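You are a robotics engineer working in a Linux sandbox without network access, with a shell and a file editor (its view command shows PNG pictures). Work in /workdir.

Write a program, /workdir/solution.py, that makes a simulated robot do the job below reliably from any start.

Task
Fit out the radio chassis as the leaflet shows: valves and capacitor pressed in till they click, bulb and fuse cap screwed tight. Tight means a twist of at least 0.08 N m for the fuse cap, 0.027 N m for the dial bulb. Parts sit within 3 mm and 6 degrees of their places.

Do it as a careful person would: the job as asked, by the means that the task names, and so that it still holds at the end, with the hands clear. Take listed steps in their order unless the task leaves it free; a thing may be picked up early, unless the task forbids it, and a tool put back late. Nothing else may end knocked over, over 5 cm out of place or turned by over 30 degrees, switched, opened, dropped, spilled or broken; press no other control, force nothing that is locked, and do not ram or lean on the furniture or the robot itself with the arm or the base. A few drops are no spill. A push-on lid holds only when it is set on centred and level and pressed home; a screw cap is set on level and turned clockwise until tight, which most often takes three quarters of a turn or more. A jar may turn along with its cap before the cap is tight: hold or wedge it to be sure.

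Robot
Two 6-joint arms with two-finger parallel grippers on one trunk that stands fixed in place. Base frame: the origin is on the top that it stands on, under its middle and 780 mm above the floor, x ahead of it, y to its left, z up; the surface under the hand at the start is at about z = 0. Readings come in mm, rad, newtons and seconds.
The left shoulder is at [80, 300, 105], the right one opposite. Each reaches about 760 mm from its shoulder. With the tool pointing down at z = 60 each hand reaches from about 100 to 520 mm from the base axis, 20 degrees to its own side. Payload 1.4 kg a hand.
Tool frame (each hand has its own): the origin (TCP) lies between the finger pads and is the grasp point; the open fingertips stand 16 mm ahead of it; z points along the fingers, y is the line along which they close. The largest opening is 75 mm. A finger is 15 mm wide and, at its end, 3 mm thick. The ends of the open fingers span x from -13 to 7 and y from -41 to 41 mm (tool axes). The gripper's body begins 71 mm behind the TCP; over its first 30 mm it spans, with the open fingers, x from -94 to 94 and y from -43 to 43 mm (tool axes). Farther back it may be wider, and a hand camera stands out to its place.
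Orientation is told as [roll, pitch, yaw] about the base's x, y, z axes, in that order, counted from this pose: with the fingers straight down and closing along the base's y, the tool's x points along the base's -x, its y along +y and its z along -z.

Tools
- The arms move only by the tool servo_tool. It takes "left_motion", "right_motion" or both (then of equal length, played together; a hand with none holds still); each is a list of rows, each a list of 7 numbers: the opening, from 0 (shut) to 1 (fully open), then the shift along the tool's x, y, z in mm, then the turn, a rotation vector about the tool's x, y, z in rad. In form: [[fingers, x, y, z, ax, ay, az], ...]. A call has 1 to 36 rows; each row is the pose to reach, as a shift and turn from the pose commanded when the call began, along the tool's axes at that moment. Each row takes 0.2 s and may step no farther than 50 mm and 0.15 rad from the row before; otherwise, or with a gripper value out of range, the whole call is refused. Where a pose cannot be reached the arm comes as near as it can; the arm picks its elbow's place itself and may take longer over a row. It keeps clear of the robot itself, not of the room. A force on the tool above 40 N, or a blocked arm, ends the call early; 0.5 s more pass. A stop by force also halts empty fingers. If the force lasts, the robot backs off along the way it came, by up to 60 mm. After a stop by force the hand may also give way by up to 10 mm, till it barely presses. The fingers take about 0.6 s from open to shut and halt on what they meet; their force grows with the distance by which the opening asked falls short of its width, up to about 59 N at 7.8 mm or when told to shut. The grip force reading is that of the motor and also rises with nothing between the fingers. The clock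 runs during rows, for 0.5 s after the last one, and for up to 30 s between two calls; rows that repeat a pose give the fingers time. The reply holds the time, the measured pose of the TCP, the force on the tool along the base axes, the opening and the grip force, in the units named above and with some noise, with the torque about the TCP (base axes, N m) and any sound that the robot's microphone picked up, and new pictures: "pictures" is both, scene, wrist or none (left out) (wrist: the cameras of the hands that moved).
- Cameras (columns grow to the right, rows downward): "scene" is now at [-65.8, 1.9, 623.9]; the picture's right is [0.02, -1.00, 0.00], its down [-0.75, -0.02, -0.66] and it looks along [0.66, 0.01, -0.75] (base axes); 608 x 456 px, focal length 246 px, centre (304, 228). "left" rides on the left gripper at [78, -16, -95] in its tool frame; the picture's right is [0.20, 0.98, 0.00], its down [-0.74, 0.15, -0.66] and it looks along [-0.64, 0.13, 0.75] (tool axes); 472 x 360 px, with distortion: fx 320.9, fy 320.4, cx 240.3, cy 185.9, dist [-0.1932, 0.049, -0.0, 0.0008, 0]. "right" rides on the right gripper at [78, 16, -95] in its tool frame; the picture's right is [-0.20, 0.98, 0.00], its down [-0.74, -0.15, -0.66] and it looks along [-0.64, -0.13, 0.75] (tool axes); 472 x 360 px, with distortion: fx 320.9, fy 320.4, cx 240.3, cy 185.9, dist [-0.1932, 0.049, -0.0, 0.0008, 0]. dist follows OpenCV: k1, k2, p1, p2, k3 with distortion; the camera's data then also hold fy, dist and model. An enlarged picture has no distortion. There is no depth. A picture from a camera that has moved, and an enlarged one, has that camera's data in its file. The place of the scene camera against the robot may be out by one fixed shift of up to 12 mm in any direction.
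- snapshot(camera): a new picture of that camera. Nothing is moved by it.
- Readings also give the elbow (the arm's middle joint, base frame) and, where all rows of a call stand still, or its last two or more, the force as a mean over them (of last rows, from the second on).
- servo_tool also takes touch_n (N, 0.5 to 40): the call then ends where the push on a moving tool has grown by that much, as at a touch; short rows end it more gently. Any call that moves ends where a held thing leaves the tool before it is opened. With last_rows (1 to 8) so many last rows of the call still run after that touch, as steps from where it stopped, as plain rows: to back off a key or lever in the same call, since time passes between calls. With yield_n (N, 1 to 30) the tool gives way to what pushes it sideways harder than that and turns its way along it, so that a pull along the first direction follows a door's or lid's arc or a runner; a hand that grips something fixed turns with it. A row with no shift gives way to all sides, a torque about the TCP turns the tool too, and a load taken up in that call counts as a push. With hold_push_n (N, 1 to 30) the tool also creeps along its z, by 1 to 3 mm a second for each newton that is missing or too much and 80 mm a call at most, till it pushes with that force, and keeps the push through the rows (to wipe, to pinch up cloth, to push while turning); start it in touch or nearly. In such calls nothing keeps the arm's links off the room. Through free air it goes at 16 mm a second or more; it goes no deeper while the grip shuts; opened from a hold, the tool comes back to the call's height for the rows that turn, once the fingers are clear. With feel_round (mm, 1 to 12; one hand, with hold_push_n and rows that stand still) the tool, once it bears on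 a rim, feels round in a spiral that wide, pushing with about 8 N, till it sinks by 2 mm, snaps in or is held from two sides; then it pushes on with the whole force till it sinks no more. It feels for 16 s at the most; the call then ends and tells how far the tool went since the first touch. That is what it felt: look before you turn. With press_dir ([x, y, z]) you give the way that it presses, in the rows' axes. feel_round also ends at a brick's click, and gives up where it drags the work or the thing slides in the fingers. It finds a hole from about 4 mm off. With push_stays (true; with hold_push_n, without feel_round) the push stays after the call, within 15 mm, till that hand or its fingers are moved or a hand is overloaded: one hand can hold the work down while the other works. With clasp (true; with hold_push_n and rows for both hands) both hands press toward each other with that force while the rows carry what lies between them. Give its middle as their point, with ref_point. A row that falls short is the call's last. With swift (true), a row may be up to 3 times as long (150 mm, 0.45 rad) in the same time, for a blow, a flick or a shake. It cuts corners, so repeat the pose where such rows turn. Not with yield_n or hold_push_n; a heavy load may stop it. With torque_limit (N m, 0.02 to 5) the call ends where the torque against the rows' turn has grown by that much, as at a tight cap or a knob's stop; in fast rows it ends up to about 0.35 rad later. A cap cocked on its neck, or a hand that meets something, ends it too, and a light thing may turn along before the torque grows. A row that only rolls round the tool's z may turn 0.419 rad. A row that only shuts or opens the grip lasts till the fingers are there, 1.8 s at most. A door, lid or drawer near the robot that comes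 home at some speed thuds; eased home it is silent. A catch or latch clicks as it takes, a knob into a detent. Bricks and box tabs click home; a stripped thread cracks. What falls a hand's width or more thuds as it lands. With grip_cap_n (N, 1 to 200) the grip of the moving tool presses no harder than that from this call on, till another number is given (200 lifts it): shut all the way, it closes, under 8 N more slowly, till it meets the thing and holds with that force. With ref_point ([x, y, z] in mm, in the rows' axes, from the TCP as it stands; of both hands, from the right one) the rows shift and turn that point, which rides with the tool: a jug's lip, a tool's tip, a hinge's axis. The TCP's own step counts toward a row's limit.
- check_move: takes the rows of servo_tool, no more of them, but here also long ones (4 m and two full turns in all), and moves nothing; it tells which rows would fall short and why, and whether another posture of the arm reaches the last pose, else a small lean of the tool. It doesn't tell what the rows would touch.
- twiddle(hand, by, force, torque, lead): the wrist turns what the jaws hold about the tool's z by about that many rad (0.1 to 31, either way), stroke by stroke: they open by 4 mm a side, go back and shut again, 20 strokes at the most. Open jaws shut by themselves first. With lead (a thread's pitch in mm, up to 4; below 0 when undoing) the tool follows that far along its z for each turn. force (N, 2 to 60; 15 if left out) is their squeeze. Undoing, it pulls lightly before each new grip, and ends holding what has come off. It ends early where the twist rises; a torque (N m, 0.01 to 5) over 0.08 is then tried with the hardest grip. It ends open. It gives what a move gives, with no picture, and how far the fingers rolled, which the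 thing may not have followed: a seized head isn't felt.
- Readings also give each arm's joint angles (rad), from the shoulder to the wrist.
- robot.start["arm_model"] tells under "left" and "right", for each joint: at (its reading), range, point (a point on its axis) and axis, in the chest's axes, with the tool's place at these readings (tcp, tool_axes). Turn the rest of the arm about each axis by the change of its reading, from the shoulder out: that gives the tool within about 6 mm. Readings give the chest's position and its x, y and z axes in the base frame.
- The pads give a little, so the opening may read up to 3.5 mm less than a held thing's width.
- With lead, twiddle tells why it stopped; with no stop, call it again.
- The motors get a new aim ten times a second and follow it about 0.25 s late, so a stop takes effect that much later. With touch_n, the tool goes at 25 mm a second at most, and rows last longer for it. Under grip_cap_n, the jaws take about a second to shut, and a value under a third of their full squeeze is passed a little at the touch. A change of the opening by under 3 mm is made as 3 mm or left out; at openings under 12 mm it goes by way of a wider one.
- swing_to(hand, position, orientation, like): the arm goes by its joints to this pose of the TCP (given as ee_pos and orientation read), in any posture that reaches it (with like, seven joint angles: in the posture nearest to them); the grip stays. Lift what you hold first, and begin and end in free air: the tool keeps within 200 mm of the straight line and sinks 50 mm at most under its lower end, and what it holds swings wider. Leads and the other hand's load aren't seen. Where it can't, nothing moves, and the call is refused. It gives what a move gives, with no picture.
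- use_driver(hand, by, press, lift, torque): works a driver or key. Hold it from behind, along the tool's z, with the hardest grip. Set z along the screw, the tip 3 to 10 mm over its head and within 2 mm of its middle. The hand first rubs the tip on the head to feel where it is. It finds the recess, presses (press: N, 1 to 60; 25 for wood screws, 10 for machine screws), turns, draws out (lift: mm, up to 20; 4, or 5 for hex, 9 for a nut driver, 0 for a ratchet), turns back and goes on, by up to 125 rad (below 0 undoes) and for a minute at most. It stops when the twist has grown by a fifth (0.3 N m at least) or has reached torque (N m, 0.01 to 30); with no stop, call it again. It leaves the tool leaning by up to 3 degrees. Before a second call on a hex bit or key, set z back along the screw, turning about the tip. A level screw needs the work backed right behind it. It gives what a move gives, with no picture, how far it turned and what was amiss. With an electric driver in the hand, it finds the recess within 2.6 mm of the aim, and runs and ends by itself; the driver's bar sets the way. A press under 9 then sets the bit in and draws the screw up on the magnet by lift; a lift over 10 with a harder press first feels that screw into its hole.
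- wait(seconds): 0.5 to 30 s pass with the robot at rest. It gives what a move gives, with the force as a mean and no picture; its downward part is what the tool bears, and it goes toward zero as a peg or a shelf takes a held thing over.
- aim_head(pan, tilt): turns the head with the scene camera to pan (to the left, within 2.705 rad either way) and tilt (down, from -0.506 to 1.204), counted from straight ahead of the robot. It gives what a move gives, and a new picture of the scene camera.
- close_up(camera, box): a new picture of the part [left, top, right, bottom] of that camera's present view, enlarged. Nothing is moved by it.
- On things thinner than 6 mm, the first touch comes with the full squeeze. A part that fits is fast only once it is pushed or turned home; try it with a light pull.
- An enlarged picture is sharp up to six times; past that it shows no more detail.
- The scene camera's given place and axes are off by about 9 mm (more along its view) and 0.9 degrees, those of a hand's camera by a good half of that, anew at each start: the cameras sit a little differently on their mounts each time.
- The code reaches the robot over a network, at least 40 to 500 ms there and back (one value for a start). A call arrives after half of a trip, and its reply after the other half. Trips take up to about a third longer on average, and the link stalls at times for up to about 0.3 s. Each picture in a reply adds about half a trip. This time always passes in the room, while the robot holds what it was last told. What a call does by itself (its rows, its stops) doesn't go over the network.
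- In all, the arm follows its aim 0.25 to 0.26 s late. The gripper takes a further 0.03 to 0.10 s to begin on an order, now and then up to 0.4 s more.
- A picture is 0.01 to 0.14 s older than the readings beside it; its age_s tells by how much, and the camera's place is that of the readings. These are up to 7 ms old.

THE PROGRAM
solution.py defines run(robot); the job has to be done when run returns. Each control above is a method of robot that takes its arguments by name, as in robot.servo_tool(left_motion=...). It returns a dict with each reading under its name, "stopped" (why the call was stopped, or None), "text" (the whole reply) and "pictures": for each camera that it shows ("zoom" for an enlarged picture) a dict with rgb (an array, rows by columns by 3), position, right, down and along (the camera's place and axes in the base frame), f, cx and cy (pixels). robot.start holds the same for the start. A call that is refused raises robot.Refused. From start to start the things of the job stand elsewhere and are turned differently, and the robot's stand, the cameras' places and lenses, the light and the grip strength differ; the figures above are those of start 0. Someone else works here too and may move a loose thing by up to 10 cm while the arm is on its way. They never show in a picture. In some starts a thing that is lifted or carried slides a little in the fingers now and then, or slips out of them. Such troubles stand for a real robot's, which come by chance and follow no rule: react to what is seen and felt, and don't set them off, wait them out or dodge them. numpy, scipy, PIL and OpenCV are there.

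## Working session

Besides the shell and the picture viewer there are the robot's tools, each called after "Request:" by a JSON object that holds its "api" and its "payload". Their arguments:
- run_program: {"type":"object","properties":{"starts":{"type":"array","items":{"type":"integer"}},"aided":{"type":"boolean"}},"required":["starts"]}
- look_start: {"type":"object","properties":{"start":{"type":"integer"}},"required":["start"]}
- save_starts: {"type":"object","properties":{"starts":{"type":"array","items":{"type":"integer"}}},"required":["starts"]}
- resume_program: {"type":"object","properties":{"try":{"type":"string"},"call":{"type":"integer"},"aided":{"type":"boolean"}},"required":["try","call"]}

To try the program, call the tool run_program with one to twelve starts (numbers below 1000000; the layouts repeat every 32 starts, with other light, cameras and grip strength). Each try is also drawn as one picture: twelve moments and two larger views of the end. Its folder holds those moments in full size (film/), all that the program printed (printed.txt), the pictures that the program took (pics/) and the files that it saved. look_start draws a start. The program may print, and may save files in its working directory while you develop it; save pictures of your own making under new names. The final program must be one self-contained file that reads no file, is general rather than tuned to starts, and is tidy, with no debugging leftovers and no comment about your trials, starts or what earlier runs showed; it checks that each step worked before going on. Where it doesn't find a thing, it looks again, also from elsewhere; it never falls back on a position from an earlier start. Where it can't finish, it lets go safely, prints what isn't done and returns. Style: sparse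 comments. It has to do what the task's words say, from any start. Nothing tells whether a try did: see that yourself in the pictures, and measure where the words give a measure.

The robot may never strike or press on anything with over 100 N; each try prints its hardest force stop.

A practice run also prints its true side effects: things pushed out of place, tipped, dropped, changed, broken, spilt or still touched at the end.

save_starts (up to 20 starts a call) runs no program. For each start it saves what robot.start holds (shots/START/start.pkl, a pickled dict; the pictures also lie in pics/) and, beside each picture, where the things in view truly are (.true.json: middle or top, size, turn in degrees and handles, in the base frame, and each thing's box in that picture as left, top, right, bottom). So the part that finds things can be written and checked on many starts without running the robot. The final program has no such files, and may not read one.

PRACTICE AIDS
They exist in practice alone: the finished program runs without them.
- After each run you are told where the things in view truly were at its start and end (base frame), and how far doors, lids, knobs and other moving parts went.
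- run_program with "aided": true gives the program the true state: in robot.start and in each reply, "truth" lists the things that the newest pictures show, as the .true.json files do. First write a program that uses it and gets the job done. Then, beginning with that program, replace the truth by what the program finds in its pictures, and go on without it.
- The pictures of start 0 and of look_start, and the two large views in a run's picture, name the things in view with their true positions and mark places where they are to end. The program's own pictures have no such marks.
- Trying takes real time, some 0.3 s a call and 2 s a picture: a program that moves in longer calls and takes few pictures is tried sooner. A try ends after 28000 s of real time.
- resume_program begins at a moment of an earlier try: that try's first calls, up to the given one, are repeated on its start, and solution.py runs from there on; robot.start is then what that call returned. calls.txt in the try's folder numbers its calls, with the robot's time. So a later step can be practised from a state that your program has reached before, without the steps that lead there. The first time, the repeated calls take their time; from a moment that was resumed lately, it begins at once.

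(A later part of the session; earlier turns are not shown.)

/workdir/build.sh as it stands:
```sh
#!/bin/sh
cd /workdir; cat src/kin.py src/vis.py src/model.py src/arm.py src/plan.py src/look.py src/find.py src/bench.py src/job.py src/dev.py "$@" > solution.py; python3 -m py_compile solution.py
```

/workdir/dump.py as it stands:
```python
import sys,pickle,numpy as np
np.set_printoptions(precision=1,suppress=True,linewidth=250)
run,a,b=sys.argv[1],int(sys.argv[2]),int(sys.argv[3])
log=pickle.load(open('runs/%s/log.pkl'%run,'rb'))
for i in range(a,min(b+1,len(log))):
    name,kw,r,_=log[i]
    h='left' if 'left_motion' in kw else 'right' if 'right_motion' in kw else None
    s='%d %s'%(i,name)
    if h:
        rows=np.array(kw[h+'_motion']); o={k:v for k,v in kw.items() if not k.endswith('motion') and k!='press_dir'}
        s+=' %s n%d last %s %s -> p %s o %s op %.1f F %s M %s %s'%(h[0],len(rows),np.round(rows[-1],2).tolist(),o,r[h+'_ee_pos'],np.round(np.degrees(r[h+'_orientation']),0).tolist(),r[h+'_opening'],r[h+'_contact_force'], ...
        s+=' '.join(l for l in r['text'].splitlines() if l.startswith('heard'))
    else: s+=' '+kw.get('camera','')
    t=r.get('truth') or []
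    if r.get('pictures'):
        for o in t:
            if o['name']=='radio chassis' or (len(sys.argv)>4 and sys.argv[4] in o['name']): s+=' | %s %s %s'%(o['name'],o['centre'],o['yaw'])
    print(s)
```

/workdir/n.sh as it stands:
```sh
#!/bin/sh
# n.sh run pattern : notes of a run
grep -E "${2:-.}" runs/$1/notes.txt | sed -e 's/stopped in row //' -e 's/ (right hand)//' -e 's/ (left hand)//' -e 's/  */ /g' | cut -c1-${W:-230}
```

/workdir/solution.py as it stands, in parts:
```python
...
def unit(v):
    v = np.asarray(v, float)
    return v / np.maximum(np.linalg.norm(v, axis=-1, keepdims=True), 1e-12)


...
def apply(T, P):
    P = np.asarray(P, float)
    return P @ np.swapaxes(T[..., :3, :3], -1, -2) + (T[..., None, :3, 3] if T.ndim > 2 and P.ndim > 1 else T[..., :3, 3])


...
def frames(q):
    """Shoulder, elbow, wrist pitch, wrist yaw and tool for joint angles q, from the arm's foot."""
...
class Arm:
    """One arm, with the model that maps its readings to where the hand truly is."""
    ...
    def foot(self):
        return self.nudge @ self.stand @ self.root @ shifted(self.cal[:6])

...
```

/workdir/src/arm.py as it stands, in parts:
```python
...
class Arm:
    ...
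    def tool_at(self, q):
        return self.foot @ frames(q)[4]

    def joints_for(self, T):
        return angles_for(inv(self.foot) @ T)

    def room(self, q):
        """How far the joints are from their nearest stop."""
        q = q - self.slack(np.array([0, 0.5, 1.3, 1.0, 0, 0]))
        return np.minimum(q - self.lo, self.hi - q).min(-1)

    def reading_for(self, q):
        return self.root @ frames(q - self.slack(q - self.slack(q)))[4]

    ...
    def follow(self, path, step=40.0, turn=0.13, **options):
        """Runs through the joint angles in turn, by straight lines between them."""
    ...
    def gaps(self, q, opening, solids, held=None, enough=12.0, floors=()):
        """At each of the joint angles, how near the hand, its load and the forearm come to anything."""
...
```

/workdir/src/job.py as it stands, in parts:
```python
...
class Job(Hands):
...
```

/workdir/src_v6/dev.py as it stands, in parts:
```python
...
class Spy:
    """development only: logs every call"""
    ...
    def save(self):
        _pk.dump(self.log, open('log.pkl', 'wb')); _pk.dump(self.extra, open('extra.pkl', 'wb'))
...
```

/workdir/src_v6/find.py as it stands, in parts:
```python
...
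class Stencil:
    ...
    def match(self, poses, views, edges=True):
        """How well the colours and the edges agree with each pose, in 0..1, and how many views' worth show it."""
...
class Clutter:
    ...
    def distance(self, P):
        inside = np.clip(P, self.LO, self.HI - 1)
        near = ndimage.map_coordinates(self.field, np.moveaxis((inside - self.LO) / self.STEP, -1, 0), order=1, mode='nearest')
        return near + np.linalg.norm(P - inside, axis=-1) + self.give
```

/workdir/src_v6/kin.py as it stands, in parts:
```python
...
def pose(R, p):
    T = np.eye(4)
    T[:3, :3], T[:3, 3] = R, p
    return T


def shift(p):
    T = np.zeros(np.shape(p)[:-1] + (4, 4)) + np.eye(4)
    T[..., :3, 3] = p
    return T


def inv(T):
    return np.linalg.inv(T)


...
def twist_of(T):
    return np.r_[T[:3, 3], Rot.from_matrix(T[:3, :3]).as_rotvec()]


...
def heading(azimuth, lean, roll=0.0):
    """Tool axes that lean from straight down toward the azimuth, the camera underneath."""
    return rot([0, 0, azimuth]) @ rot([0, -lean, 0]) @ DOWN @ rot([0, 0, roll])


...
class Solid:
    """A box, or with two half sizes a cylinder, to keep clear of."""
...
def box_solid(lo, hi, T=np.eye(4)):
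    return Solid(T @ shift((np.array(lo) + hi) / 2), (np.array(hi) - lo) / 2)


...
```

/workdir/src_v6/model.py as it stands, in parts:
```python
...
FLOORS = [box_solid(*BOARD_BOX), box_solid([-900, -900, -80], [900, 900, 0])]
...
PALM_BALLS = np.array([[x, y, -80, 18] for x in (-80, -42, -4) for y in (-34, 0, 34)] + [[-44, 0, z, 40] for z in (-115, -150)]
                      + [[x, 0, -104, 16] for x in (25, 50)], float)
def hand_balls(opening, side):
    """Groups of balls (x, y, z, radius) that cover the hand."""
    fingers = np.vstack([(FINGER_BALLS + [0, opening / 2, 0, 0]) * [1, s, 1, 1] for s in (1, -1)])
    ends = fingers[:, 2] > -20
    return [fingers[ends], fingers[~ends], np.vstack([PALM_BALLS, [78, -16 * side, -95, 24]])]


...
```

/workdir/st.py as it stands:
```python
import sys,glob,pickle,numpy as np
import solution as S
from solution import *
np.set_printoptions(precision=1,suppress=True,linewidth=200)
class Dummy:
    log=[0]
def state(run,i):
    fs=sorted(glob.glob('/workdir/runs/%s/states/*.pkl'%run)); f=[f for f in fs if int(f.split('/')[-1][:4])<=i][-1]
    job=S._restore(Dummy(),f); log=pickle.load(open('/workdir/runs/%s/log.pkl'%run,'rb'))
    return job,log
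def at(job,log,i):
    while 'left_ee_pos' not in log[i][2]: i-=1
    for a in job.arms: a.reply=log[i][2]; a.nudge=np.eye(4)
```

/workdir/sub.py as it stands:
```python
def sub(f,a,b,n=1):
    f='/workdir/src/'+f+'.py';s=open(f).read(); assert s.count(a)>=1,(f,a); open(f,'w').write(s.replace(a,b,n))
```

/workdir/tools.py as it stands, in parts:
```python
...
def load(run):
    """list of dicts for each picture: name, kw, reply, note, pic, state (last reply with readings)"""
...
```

```bash
cd /workdir && ./py - <<'E'
import pickle,re,collections
log=pickle.load(open('/workdir/runs/019_start43/log.pkl','rb'))
for i in (549,): print(log[i][2]['text']); print([k for k in log[i][2]])
c=collections.Counter()
for s in (32,33,41,43,44,45):
    log=pickle.load(open('/workdir/runs/019_start%d/log.pkl'%s,'rb'))
    for i,x in enumerate(log):
        if x[0]=='servo_tool':
            for l in x[2]['text'].splitlines():
                if not re.match(r'(time_s|left_|right_|chest|head|heard|stopped)',l): c[re.sub(r'[-\d.]+','#',l)[:150]]+=1
for k,v in c.most_common(20): print(v,k)
E
```

```text
time_s: 1012.8
left_ee_pos: [276.4, 382.0, 312.3]
left_orientation: [0.005, -0.712, 0.325]
left_contact_force: [-0.5, -0.8, -1.9]
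left_torque: [0.03, -0.03, 0.03]
left_opening: 38.6
left_gripper_force: 0.1
left_joint angles: [-0.374, -0.375, 0.0, 1.435, 1.37, 1.545, -0.037]
left_elbow: [-11.0, 271.9, 351.0]
right_ee_pos: [126.3, -130.3, 82.3]
right_orientation: [-0.03, -0.402, 1.171]
right_contact_force: [-0.4, 1.4, 2.0]
right_torque: [0.01, -0.06, -0.08]
right_opening: 40.9
right_gripper_force: 0.1
right_joint angles: [1.232, -0.572, 0.0, 2.409, 0.906, 1.625, 0.058]
right_elbow: [19.0, -415.8, 327.0]
right hand out of reach, approached as far as the arm can: row 2 (row 2: the arm would meet the robot's body; short by 6.0 mm and 0.07 rad)
right joints allow a turn about the tool's z of: [2.269, 0.0]
chest position: [0.2, -0.0, 105.1]
chest axes: [[1.0, 0.0, 0.0], [0.0, 1.0, 0.0], [0.0, 0.0, 1.0]]
head pan, tilt: [-0.002, 0.902]
['stopped', 'text', 'time_s', 'left_ee_pos', 'left_orientation', 'left_contact_force', 'left_torque', 'left_opening', 'left_gripper_force', 'left_joint angles', 'left_elbow', 'right_ee_pos', 'right_orientation', 'right_contact_force', 'right_torque', 'right_opening', 'right_gripper_force', 'right_joint angles', 'right_elbow', 'right hand out of reach, approached as far as the arm can', "right joints allow a turn about the tool's z of", 'chest position', 'chest axes', 'head pan, tilt', 'truth', 'pictures']
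2412 right joints allow a turn about the tool's z of: [#, #]
1284 left joints allow a turn about the tool's z of: [#, #]
279 hardest press of base, trunk or arm so far: # N
279 stops so far: #
11 the left forearm leant on something, up to # N
7 right hand out of reach, approached as far as the arm can: row # (row #: the arm would meet the robot's body; short by # mm and # rad)
```

```bash
cd /workdir && cat > t4.py <<'E'
import pickle,glob,re
import solution as S
from solution import *
np.set_printoptions(precision=0,suppress=True,linewidth=200)
rows=[]
for f in sorted(glob.glob('runs/01[0-9]*/log.pkl')):
    log=pickle.load(open(f,'rb'))
    class R: start=dict(log[0][2])
    try: arms={h:Arm(R,h) for h in ('left','right')}
    except Exception as e: continue
    for i,(n,kw,r,_) in enumerate(log):
        if n!='servo_tool': continue
        h='left' if 'left_motion' in kw else 'right'; a=arms[h]; a.reply=r
        q=a.motors; F=frames(q)
        cam=apply(F[4],[88,-18*a.side,-110.])
        why=[l for l in r['text'].splitlines() if 'out of reach' in l]
        up=unit(F[1][:3,3]-F[0][:3,3]); d=cam-F[0][:3,3]; al=np.clip(d@up,0,264)
        rows.append((f.split('/')[1],i,h,np.degrees(q),cam,np.hypot(*cam[:2]),np.linalg.norm(d-al*up),why[0].split('(',1)[1][:70] if why else ''))
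for r in rows:
    if r[-1]: print(*r[:5],'%.0f %.0f'%r[5:7],r[7])
print()
for r in sorted([r for r in rows if not r[-1]],key=lambda r:min(r[5] if r[4][2]<60 else 999,r[6]))[:14]: print(*r[:5],'%.0f %.0f'%r[5:7])
E
./py t4.py | cut -c1-200
```

```text
019_start43 266 right [ 77. -12. 143.  66.  17. -59.] [131.  52.  73.] 141 137 row 5: the arm would meet the robot's body; short by 5.0 mm and 0.0 ra
019_start43 267 right [ 77. -12. 143.  66.  17. -59.] [131.  52.  73.] 141 137 row 2: the arm would meet the robot's body; short by 4.0 mm and 0.0 ra
019_start43 547 right [ 71. -33. 138.  52.   3.   4.] [-2. 64. 44.] 64 61 row 3: the arm would meet the robot's body; short by 5.0 mm and 0.087 
019_start43 549 right [ 71. -33. 138.  52.   3.   3.] [-2. 64. 43.] 64 61 row 2: the arm would meet the robot's body; short by 6.0 mm and 0.07 r
019_start43 550 right [ 71. -33. 138.  52.   3.   3.] [-2. 64. 43.] 64 61 row 2: the arm would meet the robot's body; short by 4.0 mm and 0.017 
019_start43 596 right [ 66. -32. 137.  52.  -2.  -5.] [18. 59. 47.] 62 60 row 16: the arm would meet the robot's body; short by 6.0 mm and 0.017
019_start43 935 right [ 24. -15. 142.  45. -38. -29.] [79. 31. -9.] 85 65 row 7: the arm would meet the robot's body; short by 3.0 mm and 0.052 

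019_start43 552 right [ 71. -33. 138.  52.   3.   3.] [-1. 63. 43.] 63 61
019_start43 551 right [ 71. -33. 138.  52.   3.   3.] [-1. 63. 43.] 63 61
019_start43 598 right [ 66. -25. 141.  40.  -2.  -5.] [26. 79. 12.] 84 65
019_start43 545 right [ 73. -34. 138.  53.   6.   9.] [-14.  67.  43.] 69 66
019_start43 1062 right [ 58. -19. 139.  45.   1.  -1.] [31. 78. 18.] 84 67
019_start43 1061 right [ 58. -19. 139.  45.   1.  -1.] [31. 78. 19.] 84 67
019_start43 936 right [ 24. -16. 136.  53. -38. -29.] [78. 31. 22.] 84 67
019_start43 1060 right [ 58. -19. 138.  46.   1.  -1.] [31. 78. 21.] 84 68
019_start43 1107 right [ 58. -18. 138.  46.   0.  -0.] [30. 78. 21.] 84 68
019_start43 600 right [ 67. -24. 143.  37.  -2.  -6.] [29. 83.  2.] 88 68
019_start43 599 right [ 67. -23. 143.  37.  -2.  -6.] [29. 83.  2.] 88 68
019_start43 1108 right [ 57. -18. 138.  46.   0.  -0.] [30. 79. 21.] 85 68
019_start43 1104 right [ 58. -25. 131.  60.  -1.  -2.] [22. 59. 70.] 63 68
019_start43 1063 right [ 58. -25. 133.  58.   1.  -1.] [22. 63. 63.] 67 69
```

```bash
cd /workdir && ./py dump.py 019_start43 262 269 | cut -c1-220; cat > t1.py <<'E'
from st import *
job,log=state('019_start43',266); at(job,log,266); a=job.arms[1]
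print([ (f[:3,3]) for f in a.root@np.array(frames(a.motors))], log[266][2]['left_ee_pos'], log[266][2]['left_elbow'])
T=a.read; print(apply(T,[[-94,43,-71],[-94,-43,-71],[88,18,-110],[0,0,16]]))
E
./py t1.py; W=200 ./n.sh 019_start43 . | awk '$1>255 && $1<275'
```

```text
262 servo_tool r n18 last [0.5, 23.81, 195.75, -194.76, -0.55, -1.0, -0.41] {} -> p [398.1, -155.1, 225.6] o [32.0, -19.0, -37.0] op 38.1 F [-0.2, 0.0, -2.3] M [-0.01, 0.07, 0.04] 
263 servo_tool r n18 last [0.5, 155.51, 41.31, 9.59, -0.16, -0.06, -1.38] {} -> p [303.7, -29.4, 190.6] o [-13.0, -42.0, 55.0] op 38.1 F [1.9, 1.7, 2.3] M [0.05, 0.02, 0.03] 
264 servo_tool r n18 last [0.5, 254.11, -4.66, -70.24, -0.49, 0.84, -1.59] {} -> p [159.1, -219.4, 73.0] o [7.0, 24.0, 139.0] op 38.1 F [1.0, 2.9, 1.2] M [-0.09, -0.06, 0.02] 
265 close_up right | radio chassis [383.0, -80.0, 59.0] -90.0
266 servo_tool r n6 last [0.5, -7.24, -8.65, 39.39, 0.01, -0.01, -0.01] {} -> p [166.2, -219.6, 40.8] o [7.0, 23.0, 140.0] op 38.1 F [0.2, 0.6, 1.1] M [0.02, 0.07, -0.05] 
267 servo_tool r n7 last [0.5, 0.29, -0.99, 18.54, -0.0, 0.01, 0.0] {} -> p [166.2, -219.6, 40.8] o [7.0, 23.0, 140.0] op 38.1 F [-1.9, 0.4, 1.0] M [-0.01, 0.04, -0.05] 
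268 servo_tool r n1 last [0.0, 0.0, 0.0, 0.0, 0.0, 0.0, 0.0] {'grip_cap_n': 200} -> p [166.3, -219.3, 41.2] o [7.0, 23.0, 140.0] op 23.2 F [-1.3, 1.6, 2.1] M [0.02, 0.02, -0.05] 
269 servo_tool r n5 last [0.0, 11.74, 3.04, -27.35, 0.0, -0.0, 0.0] {} -> p [166.9, -219.3, 69.5] o [7.0, 23.0, 140.0] op 23.2 F [-0.2, -0.1, -1.6] M [0.05, 0.05, 0.03] 
[array([  64.7, -280.5,  105.1]), array([  52.6, -332.8,  363.6]), array([ 103. , -115.4,  246.1]), array([  98.1, -136.7,  175.3]), array([ 166.2, -219.6,   40.8])] [278.3, 377.9, 310.3] [-12.0, 273.9, 351.0]
[[  55.3 -170.7   73.1]
 [ 113.6 -108.1   64.1]
 [ 191.  -247.6  177.8]
 [ 169.8 -225.1   26.2]]
256 hold 0.86 45 slid [-0.7 -0.11 0.59] 0.44 | F [-1.7, -0.7, 0.8] M [0.05, -0.02, 0.04] o 26.0 g 58 
259 down [-0.67 0.56 1.57] [-0.71 0.71 0.01] | F [2.3, -2.1, -0.1] M [0.03, 0.02, -0.06] o 26.0 g 58 
261 move fuse cap right level 1 cost 5.5 tilt 70 for fuse
265 confirm fuse cap 0.89 147 flip -25.12 moved [2.66 1.5 0.1 ] 0.42
267 at [-5.94 5.93 16.6 ] | F [-1.9, 0.4, 1.0] M [-0.01, 0.04, -0.05] o 38.1 g 0 
270 hold 0.88 129 slid [-0.16 -0.41 0.27] 2.14 | F [-0.2, -0.1, -1.6] M [0.05, 0.05, 0.03] o 23.2 g 58 
273 hold 0.89 128 slid [0.09 0.04 0.14] 0.83 | F [-0.8, 0.5, 1.1] M [-0.02, 0.08, -0.03] o 23.0 g 58 
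```

```bash
cd /workdir && cat > e1.py <<'E'
from sub import sub
sub('model','''PALM_BALLS = np.array([[x, y, -80, 18] for x in (-80, -42, -4) for y in (-34, 0, 34)] + [[-44, 0, z, 40] for z in (-115, -150)]
                      + [[x, 0, -104, 16] for x in (25, 50)], float)
''','''PALM_BALLS = np.array([[x, y, -80, 18] for x in (-80, -42, -4) for y in (-34, 0, 34)] + [[-44, 0, z, 40] for z in (-115, -150)])
CAMERA_BALLS = np.array([[15, -8, -125, 16], [48, -13, -119, 16], [86, -18, -107, 25]])
# the wrist and its motor, in the frame of the wrist's yaw joint
WRIST_BALLS = np.array([[0, 0, 0, 44]] + [[x, y, z, 26] for x in (-73, -45) for y in (-12, 12) for z in (-26, 10)])
''')
sub('model','np.vstack([PALM_BALLS, [78, -16 * side, -95, 24]])]','np.vstack([PALM_BALLS, CAMERA_BALLS * [1, side, 1, 1]])]')
sub('arm','''        groups.append((yaw, np.full(1, 48)))
''','''        groups.append((apply(F[3], WRIST_BALLS[:, :3]), WRIST_BALLS[:, 3]))
''')
sub('arm','shoulder, elbow, pitch, yaw = (f[:, None, :3, 3] for f in F[:4])','shoulder, elbow, pitch = (f[:, None, :3, 3] for f in F[:3])')
sub('arm','''            box_solid([-100, -70, -200], [100, 70, 25], F[4])]''','''            box_solid([-100, -70, -200], [110, 70, 25], F[4]), box_solid([-100, -40, -50], [0, 40, 40], F[3])]''')
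E
./py e1.py && cat > exp11.py <<'E'

def run(robot):
    robot = Spy(robot); job = Job(robot); job.stand = np.eye(4)
    for arm in job.arms:
        arm.follow(arm.joints_for(np.array([pose(heading(0, 0.4), [380, arm.side * 300, 220]), arm.rest])))
    arm = job.arms[1]; rng = np.random.default_rng(1)
    arm.follow([np.array([0.6, 0.0, 1.7, 1.2, 0, 0])])
    q = rng.uniform([-0.3, -0.9, 1.7, 0, -1.2, -2.0], [1.8, 0.6, 2.8, 1.5, 1.2, 2.0], (20000, 6))
    T = arm.tool_at(q); ok = (arm.room(q) > 0.03) & (T[:, 2, 3] < 130) & (T[:, 2, 2] < -0.3) & (T[:, 0, 3] < 260) & (T[:, 0, 3] > 90)
    q = q[ok]; q = q[arm.gaps(q, 40, [], floors=FLOORS[1:]) > 0][:600]
    for g in q:
        back = inv(arm.read)
        rows = [[0.55] + [float(v) for v in twist_of(back @ arm.reading_for(s))] for s in np.linspace(arm.q, g, 21)[1:]]
        try: r = robot.check_move(right_motion=rows); robot.extra.append((g, r['text']))
        except robot.Refused as e: robot.extra.append((g, 'REFUSED ' + str(e)))
    robot.save()
E
./build.sh exp11.py
```

```text
(no output)
```

Request:
{"api": "run_program", "payload": {"starts": [32], "aided": true}}

```text
start 32: the program ran to its end; ended at 111 s after 603 calls; force stops 0; side effects: none; picture: runs/021_start32/film.png
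truly, at the start (base frame, mm): radio chassis middle [384.0, 20.0, 59.0], turned -90.0 degrees; screening can middle [390.0, 235.0, 44.0], turned -90.0 degrees; screening can middle [236.0, 249.0, 16.0], turned -88.0 degrees; screening can middle [359.0, -183.0, 44.0], turned -180.0 degrees; copper coil middle [283.0, -234.0, 37.0], turned -113.0 degrees; fuse cartridge middle [276.0, -110.0, 27.0], turned -15.0 degrees; small valve middle [259.0, 99.0, 11.0], turned 172.0 degrees; small valve middle [469.0, 380.0, 20.0], turned -137.0 degrees; small valve middle [496.0, 314.0, 20.0], turned 17.0 degrees; large valve middle [465.0, 235.0, 55.0], turned -90.0 degrees; red valve middle [465.0, -195.0, 49.0], turned -90.0 degrees; blue capacitor middle [397.0, -426.0, 15.0], turned 45.0 degrees; fuse cap middle [375.0, -305.0, 24.0], turned 109.0 degrees; dial bulb middle [416.0, -210.0, 17.0], turned 121.0 degrees; rechargeable battery middle [300.0, -440.0, 25.0], turned -71.0 degrees; number wheel middle [505.0, -470.0, 52.0], turned to 0.0 degrees (shut 0.0, open 270.0)
truly, at the end (base frame, mm): radio chassis middle [384.0, 20.0, 59.0], turned -90.0 degrees; screening can middle [390.0, 235.0, 44.0], turned -90.0 degrees; screening can middle [236.0, 249.0, 16.0], turned -88.0 degrees; screening can middle [359.0, -183.0, 44.0], turned -180.0 degrees; silver coil middle [228.0, 437.0, 13.0], turned -37.0 degrees; copper coil middle [283.0, -234.0, 37.0], turned -113.0 degrees; fuse cartridge middle [276.0, -110.0, 27.0], turned -15.0 degrees; small valve middle [259.0, 99.0, 11.0], turned 172.0 degrees; small valve middle [469.0, 380.0, 20.0], turned -137.0 degrees; small valve middle [496.0, 314.0, 20.0], turned 17.0 degrees; large valve middle [465.0,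 235.0, 55.0], turned -90.0 degrees; red valve middle [465.0, -195.0, 49.0], turned -90.0 degrees; blue capacitor middle [397.0, -426.0, 15.0], turned 45.0 degrees; fuse cap middle [375.0, -305.0, 24.0], turned 109.0 degrees; dial bulb middle [416.0, -210.0, 17.0], turned 121.0 degrees; radio board middle [390.0, 20.0, 9.0], turned -90.0 degrees
truly, parts that move: number wheel turns from 0 (shut) to 270 (open) degrees: 0 at the start, 0 to 0 on the way, 0 at the end
```

```bash
cd /workdir && cat > t5.py <<'E'
import pickle,re,collections
import solution as S
from solution import *
np.set_printoptions(precision=0,suppress=True,linewidth=200)
ex=pickle.load(open('runs/021_start32/extra.pkl','rb')); log=pickle.load(open('runs/021_start32/log.pkl','rb'))
class R: start=dict(log[0][2])
a=Arm(R,'right')
c=collections.Counter(re.sub(r'[-\d.]+','#',t)[:130] for g,t in ex)
for k,v in c.most_common(8): print(v,k)
bad=[(g,t) for g,t in ex if 'meet' in t]
print(bad[0][1][:900])
for g,t in bad[:40]:
    F=[a.foot@f for f in frames(g)]
    print(np.degrees(g),'tcp',F[4][:3,3],'yaw',F[3][:3,3],'cam',apply(F[4],[86,18,-107]),'back',apply(F[4],[-85,0,-75]),re.findall(r'row (\d+)',t)[0],re.findall(r'short by ([\d.]+)',t)[-1])
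E
./py t5.py
```

```text
558 every row is in reach
30 right hand would fall short: row # (row #: the arm would meet the robot's body; short by # mm and # rad; no clear posture reaches 
8 right hand would fall short: row #, # (row #: the arm would meet the robot's body; short by # mm and # rad; no clear posture reach
2 right hand would fall short: row #, #, # (row #: the arm would meet the robot's body; short by # mm and # rad; no clear posture re
1 right hand would fall short: row #, #, # (row #: joint # at its end (# is at the shoulder); short by # mm and # rad; no clear post
1 right hand would fall short: row #, #, #, # (row #: the arm would meet the robot's body; short by # mm and # rad; no clear posture
right hand would fall short: row 20 (row 20: the arm would meet the robot's body; short by 3.0 mm and 0.035 rad; no clear posture reaches the last pose from here; it does with the tool turned by [-0.14, 0.105, -0.192] rad about the base axes)
[  98.    3.  129.   40.   57. -113.] tcp [181.   8. 121.] yaw [ 24. -38. 175.] cam [139.   2. 253.] back [ 81. -36.  92.] 20 3.0
[101.   0. 136.  31.  42.  -9.] tcp [129. -50.  35.] yaw [ 12. -55. 160.] cam [  75. -164.   90.] back [57.  9. 99.] 19 6.0
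[102.  -2. 123.  61.  51.  49.] tcp [121. -68.  89.] yaw [  9. -57. 219.] cam [   1. -137.   99.] back [ 92. -14. 184.] 20 5.0
[  -6.  -20.  135.   85.    2. -114.] tcp [ 165. -357.   73.] yaw [ 211. -315.  234.] cam [ 213. -444.  170.] back [ 166. -277.  153.] 20 7.0
[ 98.   5. 122.  75.   7. -95.] tcp [ 94. -99.  51.] yaw [ 24. -55. 202.] cam [163. -57. 163.] back [ -0. -96. 114.] 18 7.0
[ 25. -12. 140.  70. -17.  48.] tcp [ 116. -187.   57.] yaw [ 217. -228.  190.] cam [  95. -151.  188.] back [ 215. -231.   90.] 20 12.0
[ 33.  -6. 142.  69. -23. 101.] tcp [ 103. -145.   40.] yaw [ 204. -205.  166.] cam [158. -71. 143.] back [ 163. -233.   79.] 20 4.0
[ 96.  18. 112.  38.  36. -78.] tcp [155.  68.  60.] yaw [ 24.  41. 168.] cam [163.   7. 184.] back [42. 71. 75.] 20 14.0
[ 94.  -6. 122.  16.  28.  30.] tcp [ 92.  89. 128.] yaw [ 40.  -5. 262.] cam [ -3. -12. 124.] back [ 95.  75. 240.] 19 10.0
[ -14.   -3.  140.   80.  -35. -103.] tcp [ 156. -261.   36.] yaw [ 227. -340.  171.] cam [ 147. -396.   65.] back [ 209. -249.  135.] 20 8.0
[ 98.  16. 116.  82.  66.  64.] tcp [167. -86. 101.] yaw [ 23. -30. 177.] cam [  41. -140.   85.] back [119.  -5. 163.] 20 6.0
[  44.  -12.  140.   78.  -36. -114.] tcp [  93. -176.   45.] yaw [ 177. -186.  195.] cam [ 209. -248.   69.] back [  91. -152.  156.] 18 10.0
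[ 95.   9. 133.  82.  50. -61.] tcp [ 199. -148.  116.] yaw [ 40. -93. 156.] cam [ 155. -110.  242.] back [  92. -134.   81.] 20 7.0
[ 98.   2. 140.  46.  39. -73.] tcp [169. -91.  39.] yaw [ 29. -84. 139.] cam [ 165. -116.  176.] back [ 56. -81.  43.] 20 7.0
[103.  -9. 147.  13.  54. -22.] tcp [151. -47.  64.] yaw [ 12. -82. 158.] cam [ 100. -173.   89.] back [ 61.  -5. 118.] 20 9.0
[ 92.  -2. 126.  34.  21.  22.] tcp [93. -3. 46.] yaw [ 51. -26. 211.] cam [  13. -103.   96.] back [ 96.  41. 151.] 20 16.0
[ 64.  21. 135.  84.   6. -73.] tcp [ 139. -273.   47.] yaw [ 149. -115.  115.] cam [ 232. -230.  141.] back [  90. -171.   58.] 20 5.0
[ 90.  10. 112.  30.  18.  20.] tcp [99. 79. 58.] yaw [ 62.  40. 221.] cam [ 21. -27. 100.] back [104. 112. 166.] 20 14.0
[ -12.   -8.  139.   73.   11. -112.] tcp [ 169. -396.   34.] yaw [ 233. -338.  183.] cam [ 219. -474.  138.] back [ 184. -306.  102.] 20 4.0
[ 21. -26. 139.  81.  24. 103.] tcp [ 169. -288.   64.] yaw [ 187. -252.  231.] cam [ 175. -161.  120.] back [ 190. -329.  168.] 20 10.0
[100. -25. 147.  60.  25. -58.] tcp [ 141. -167.   56.] yaw [  34. -157.  190.] cam [ 164. -220.  182.] back [  38. -139.   92.] 20 5.0
[ 79.  -0. 134.  82.  -4. -55.] tcp [  98. -234.   62.] yaw [  98. -111.  182.] cam [ 166. -238.  182.] back [  52. -136.   97.] 19 9.0
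[100.  20. 108.  81.  54. -12.] tcp [160. -57. 128.] yaw [  9.  -0. 188.] cam [  83. -117.  226.] back [ 75.  17. 115.] 20 10.0
[ 99.  15. 125.  65.  30. -35.] tcp [ 135. -110.   41.] yaw [ 17. -42. 146.] cam [ 117. -142.  174.] back [ 43. -44.  50.] 20 8.0
[101.  11. 108.  48.  41. -69.] tcp [137.  55. 125.] yaw [ -0.  24. 224.] cam [136. -21. 241.] back [ 25.  64. 136.] 20 8.0
[ 92.  -9. 135.  36.  37.  90.] tcp [114. -16.  48.] yaw [ 51. -67. 199.] cam [-19. -14.  85.] back [138. -49. 153.] 17 13.0
[ 89. -12. 140.  79.  23. -43.] tcp [ 153. -230.   81.] yaw [  63. -137.  194.] cam [ 154. -245.  219.] back [  71. -153.   96.] 20 3.0
[ 95.  12. 126.  74.  56.  81.] tcp [ 157. -122.   52.] yaw [ 38. -57. 157.] cam [  20. -137.   39.] back [136. -52. 139.] 20 3.0
[  9.  22. 136.  84. -27. -73.] tcp [ 100. -255.   44.] yaw [ 258. -269.  110.] cam [ 151. -366.  110.] back [ 197. -202.   70.] 20 4.0
[  2.  13. 131.  82. -13. -58.] tcp [ 137. -297.   49.] yaw [ 276. -293.  149.] cam [ 163. -381.  155.] back [ 231. -240.   77.] 20 4.0
[ 17.   2. 139.  80. -23. -93.] tcp [ 121. -255.   32.] yaw [ 234. -247.  161.] cam [ 186. -362.   89.] back [ 169. -189.  112.] 19 11.0
[ 96. -17. 149.   6.  22.  -6.] tcp [ 97. -10.  42.] yaw [ 38. -86. 184.] cam [  62. -143.   54.] back [ 60.   5. 148.] 19 4.0
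[ 86. -18. 145.   6. -10. -70.] tcp [95. 36. 75.] yaw [ 75. -76. 204.] cam [180. -69. 106.] back [ 26.  -3. 156.] 19 5.0
[ 97.  20. 102.  51.  19. -31.] tcp [93. 49. 47.] yaw [ 16.  58. 200.] cam [ 98. -48. 146.] back [ 20. 105. 112.] 20 12.0
[ 103.   -4.  127.   33.   37. -100.] tcp [119.  42. 121.] yaw [ -1. -37. 215.] cam [137. -12. 246.] back [ 14.  -0. 123.] 20 16.0
[ 96.  17. 104.  82.  65. 107.] tcp [163.  -7. 109.] yaw [ 28.   9. 215.] cam [31. 10. 71.] back [128.   7. 216.] 19 13.0
[ 54.   5. 138.  72.  12.  34.] tcp [ 109. -252.   32.] yaw [ 175. -142.  147.] cam [  43. -199.  141.] back [ 196. -184.   58.] 20 9.0
[ 91.  24. 124.  70.  62.  -8.] tcp [ 206. -113.   81.] yaw [ 54. -38. 111.] cam [ 110. -156.  170.] back [132. -33.  48.] 20 6.0
[100.  25. 114.  22.  64.   7.] tcp [148.  67.  43.] yaw [  0.  58. 131.] cam [ 55. -35.  35.] back [ 75. 121. 111.] 20 14.0
[ 97.  19. 127.  61.  52. -62.] tcp [187. -75.  65.] yaw [ 27. -44. 118.] cam [144. -74. 196.] back [ 79. -60.  34.] 19 7.0
```

```bash
cd /workdir && cat >> t5.py <<'E'
print('-----')
Q=np.array([g for g,t in ex]); B=np.array(['meet' in t for g,t in ex])
F=[a.foot@f for f in frames(Q)]
hb=np.vstack(hand_balls(41,-1)); P=np.concatenate([apply(F[4],hb[:,:3]),apply(F[3],WRIST_BALLS[:,:3])],1).astype(np.float32); r=np.r_[hb[:,3],WRIST_BALLS[:,3]]
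foot=a.foot[:3,3]; print(foot)
res=[]
for x0 in (-40,-20,0,20):
  dn=(Solid(shift([x0,0,300]),[0,300]).distance(P)-r).min(1)
  for top in (40,70,105,140):
   for dx in (0,10,20):
    db=(Solid(shift([foot[0]+dx,foot[1],0]),[0,top]).distance(P)-r).min(1)
    for rn in range(20,120,5):
      for rb in range(50,130,5):
        pred=(dn<rn)|(db<rb)
        res.append(((B&~pred).sum()*10+(pred&~B).sum(),(B&~pred).sum(),(pred&~B).sum(),x0,rn,dx,top,rb))
for x in sorted(res)[:10]: print(*x)
_,_,_,x0,rn,dx,top,rb=sorted(res)[0]
dn=(Solid(shift([x0,0,300]),[0,300]).distance(P)-r).min(1); db=(Solid(shift([foot[0]+dx,foot[1],0]),[0,top]).distance(P)-r).min(1)
print('bad',sorted(zip(dn[B].round().tolist(),db[B].round().tolist())))
E
./py t5.py | sed -n '/-----/,$p'
```

```text
-----
[  60. -300.  105.]
55 1 45 0 20 0 70 90
55 2 35 0 20 0 40 95
57 1 47 0 20 10 70 85
58 1 48 0 20 10 40 95
59 1 49 0 25 0 70 90
59 2 39 0 25 0 40 95
60 1 50 -20 40 0 70 90
60 2 40 -20 40 0 40 95
61 1 51 0 25 10 70 85
62 1 52 -20 40 10 70 85
bad [(-35.0, 217.0), (-20.0, 256.0), (-20.0, 302.0), (-19.0, 136.0), (-19.0, 161.0), (-19.0, 162.0), (-19.0, 221.0), (-16.0, 189.0), (-15.0, 259.0), (-14.0, 164.0), (-13.0, 275.0), (-12.0, 113.0), (-11.0, 110.0), (-11.0, 150.0), (-5.0, 142.0), (-1.0, 214.0), (3.0, 306.0), (7.0, 121.0), (8.0, 132.0), (9.0, 252.0), (11.0, 217.0), (12.0, 179.0), (14.0, 240.0), (16.0, 157.0), (16.0, 241.0), (53.0, 82.0), (61.0, 98.0), (81.0, 46.0), (124.0, 87.0), (140.0, 86.0), (144.0, 54.0), (148.0, 74.0), (153.0, 89.0), (179.0, 53.0), (213.0, 79.0), (226.0, 48.0), (239.0, 49.0), (278.0, 68.0), (281.0, 50.0), (306.0, 79.0), (336.0, 77.0)]
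```

```bash
cd /workdir && ./py - <<'E'
import pickle,glob,collections
c=collections.defaultdict(list)
for f in sorted(glob.glob('/workdir/runs/0*/log.pkl')):
    try: log=pickle.load(open(f,'rb'))
    except Exception: continue
    for i,x in enumerate(log):
        for l in x[2].get('text','').splitlines():
            if l.startswith('heard'): c[l].append('%s:%d'%(f.split('/')[3].replace('_start','_'),i))
for k,v in c.items(): print(k,len(v),v[:14] if 'snap' not in k else '')
E
for r in runs/01[4-9]*; do awk -v r=$r '/move fuse (left|right) level 0/{f=1} /DONE fuse fuse|FAILED/{f=0} f && (/ sink /||/ FOOT /||/EXAMINE/){ if ($0 ~ / sink /) s=1; if (s) print r, $0 }' $r/notes.txt | sed -e 's/| F.*//' -e 's/  */ /g' | cut -c6-110; done | grep -v 019_start34 | head -70
```

```text
heard: snap 59 
heard: pop 3 ['019_32:628', '019_43:1031', '019_45:632']
heard: thud 1 ['019_42:448']
015_start32 107 sink 7 [1.38 0.41 5.17] 
015_start32 109 FOOT [-1.72 -0.87 6.88] [0.07 0.05] true [0. 0.9 7.5] 20.0 1
015_start32 110 sink 11 [-1.85 -1.2 -1.27] 
015_start32 112 FOOT [-1.81 -1.19 -0.88] [0.06 0.05] true [ 0. 0.9 -0.5] 20.0 1
015_start32 117 EXAMINE 0.84 59 [ 0.15 0.03 -0.99] [-0.01 0. ] true [ 0. 0.9 -0.5] 20.0 1
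015_start33 139 sink 7 [0.95 0.67 5.96] 
015_start33 141 FOOT [1.49 0.43 6.58] [-0.03 -0. ] true [-1. 0.9 7.5] -158.0 180
015_start33 142 sink 11 [ 1.36 0.12 -2.03] 
015_start33 144 FOOT [ 1.65 -0.04 -1.79] [-0.04 -0.01] true [-1. 0.9 -0.5] -160.0 180
015_start33 149 EXAMINE 0.85 59 [ 0.1 -0.24 -1.02] [-0.01 -0. ] true [-1. 0.9 -0.5] -159.0 179
019_start32 252 sink 7 [1.51 0.3 5.5 ] 
019_start32 254 FOOT [1.52 0.73 6.77] [-0.03 -0. ] true [-1. 0.9 7.5] 19.0 1
019_start32 255 sink 11 [ 1.5 0.44 -1.49] 
019_start32 257 FOOT [ 1.67 0.64 -1.38] [-0.03 -0.01] true [-1. 0.9 -0.5] 19.0 1
019_start32 262 EXAMINE 0.84 59 [ 0.15 0. -1.01] [-0.01 0. ] true [-1. 0.9 -0.5] 19.0 1
019_start33 253 sink 7 [0.29 1.12 5.29] 
019_start33 255 FOOT [-3.14 -0.5 7.04] [0.1 0.01] true [-1. 0.9 7.5] 47.0 0
019_start33 256 sink 11 [-3.07 -0.32 -0.95] 
019_start33 258 FOOT [-3.14 -0.64 -1.03] [0.1 0.02] true [-1. 0.9 -0.5] 46.0 0
019_start33 263 EXAMINE 0.84 59 [ 0.01 0.05 -1.14] [-0.01 -0. ] true [-1. 0.9 -0.5] 46.0 0
019_start41 284 sink 7 [-0.13 0.63 -0.53] 
019_start41 286 FOOT [0.97 0.51 0.19] [-0.04 -0. ] true [-2. 0.9 1.5] -88.0 0
019_start41 291 EXAMINE 0.86 59 [ 0.01 0.33 -0.06] [-0.01 0. ] true [-2. 0.9 0.5] -88.0 0
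019_start42 225 sink 7 [ 1.51 -0.6 -2.32] 
019_start42 227 FOOT [-1.2 0.05 2.43] [0.24 0.06] true [-1. 0.9 -0.5] -47.0 0
019_start42 228 sink 11 [-0.55 0.27 1.76] 
019_start42 230 FOOT [2.65 1.25 0.9 ] [0.25 0.05] true [ 0. 0.9 -0.5] -47.0 1
019_start42 231 sink 15 [3.77 1.85 0.73] 
019_start42 233 FOOT [ 3.62 0.99 -0.04] [0.23 0.06] true [ 0. 0.9 -0.5] -47.0 3
019_start42 238 EXAMINE 0.77 59 [ 0.11 0.08 -0.52] [-0.01 0. ] true [ 0. 0.9 -0.5] -46.0 3
019_start43 215 sink 7 [ 0.71 -0.01 6.48] 
019_start43 217 FOOT [1.28 0.29 7.26] [-0.02 -0. ] true [-1. 0.9 7.5] -5.0 0
019_start43 218 sink 11 [ 1.26 0.58 -1.54] 
019_start43 220 FOOT [ 1.45 0.44 -1.4 ] [-0.03 -0. ] true [-1. 0.9 -0.5] -6.0 0
019_start43 225 EXAMINE 0.77 59 [ 0.11 0.23 -0.68] [-0.01 0. ] true [-1. 0.9 -0.5] -5.0 0
019_start44 212 sink 7 [-0.37 -0.3 -2.64] 
019_start44 214 FOOT [-0.63 -0.78 -1.58] [0.07 0.06] true [-1. 0.9 -0.5] -153.0 1
019_start44 219 EXAMINE 0.81 59 [ 0.16 0.05 -0.83] [-0.01 0. ] true [-1. 0.9 -0.5] -153.0 1
019_start45 218 sink 7 [ 1.46 -0.13 5.77] 
019_start45 220 FOOT [-2.15 -0.7 7.66] [0.08 0.04] true [-1. 0.9 7.5] -18.0 1
019_start45 221 sink 11 [-1.95 -0.79 -1.46] 
019_start45 223 FOOT [-2.17 -1.05 -0.83] [0.08 0.04] true [-1. 0.9 -0.5] -18.0 1
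019_start45 228 EXAMINE 0.81 59 [ 0.19 -0.05 -0.91] [-0.01 -0. ] true [-1. 0.9 -0.5] -18.0 1awk: fatal: cannot open file `runs/014_start32/notes.txt' for reading: No such file or directory
```

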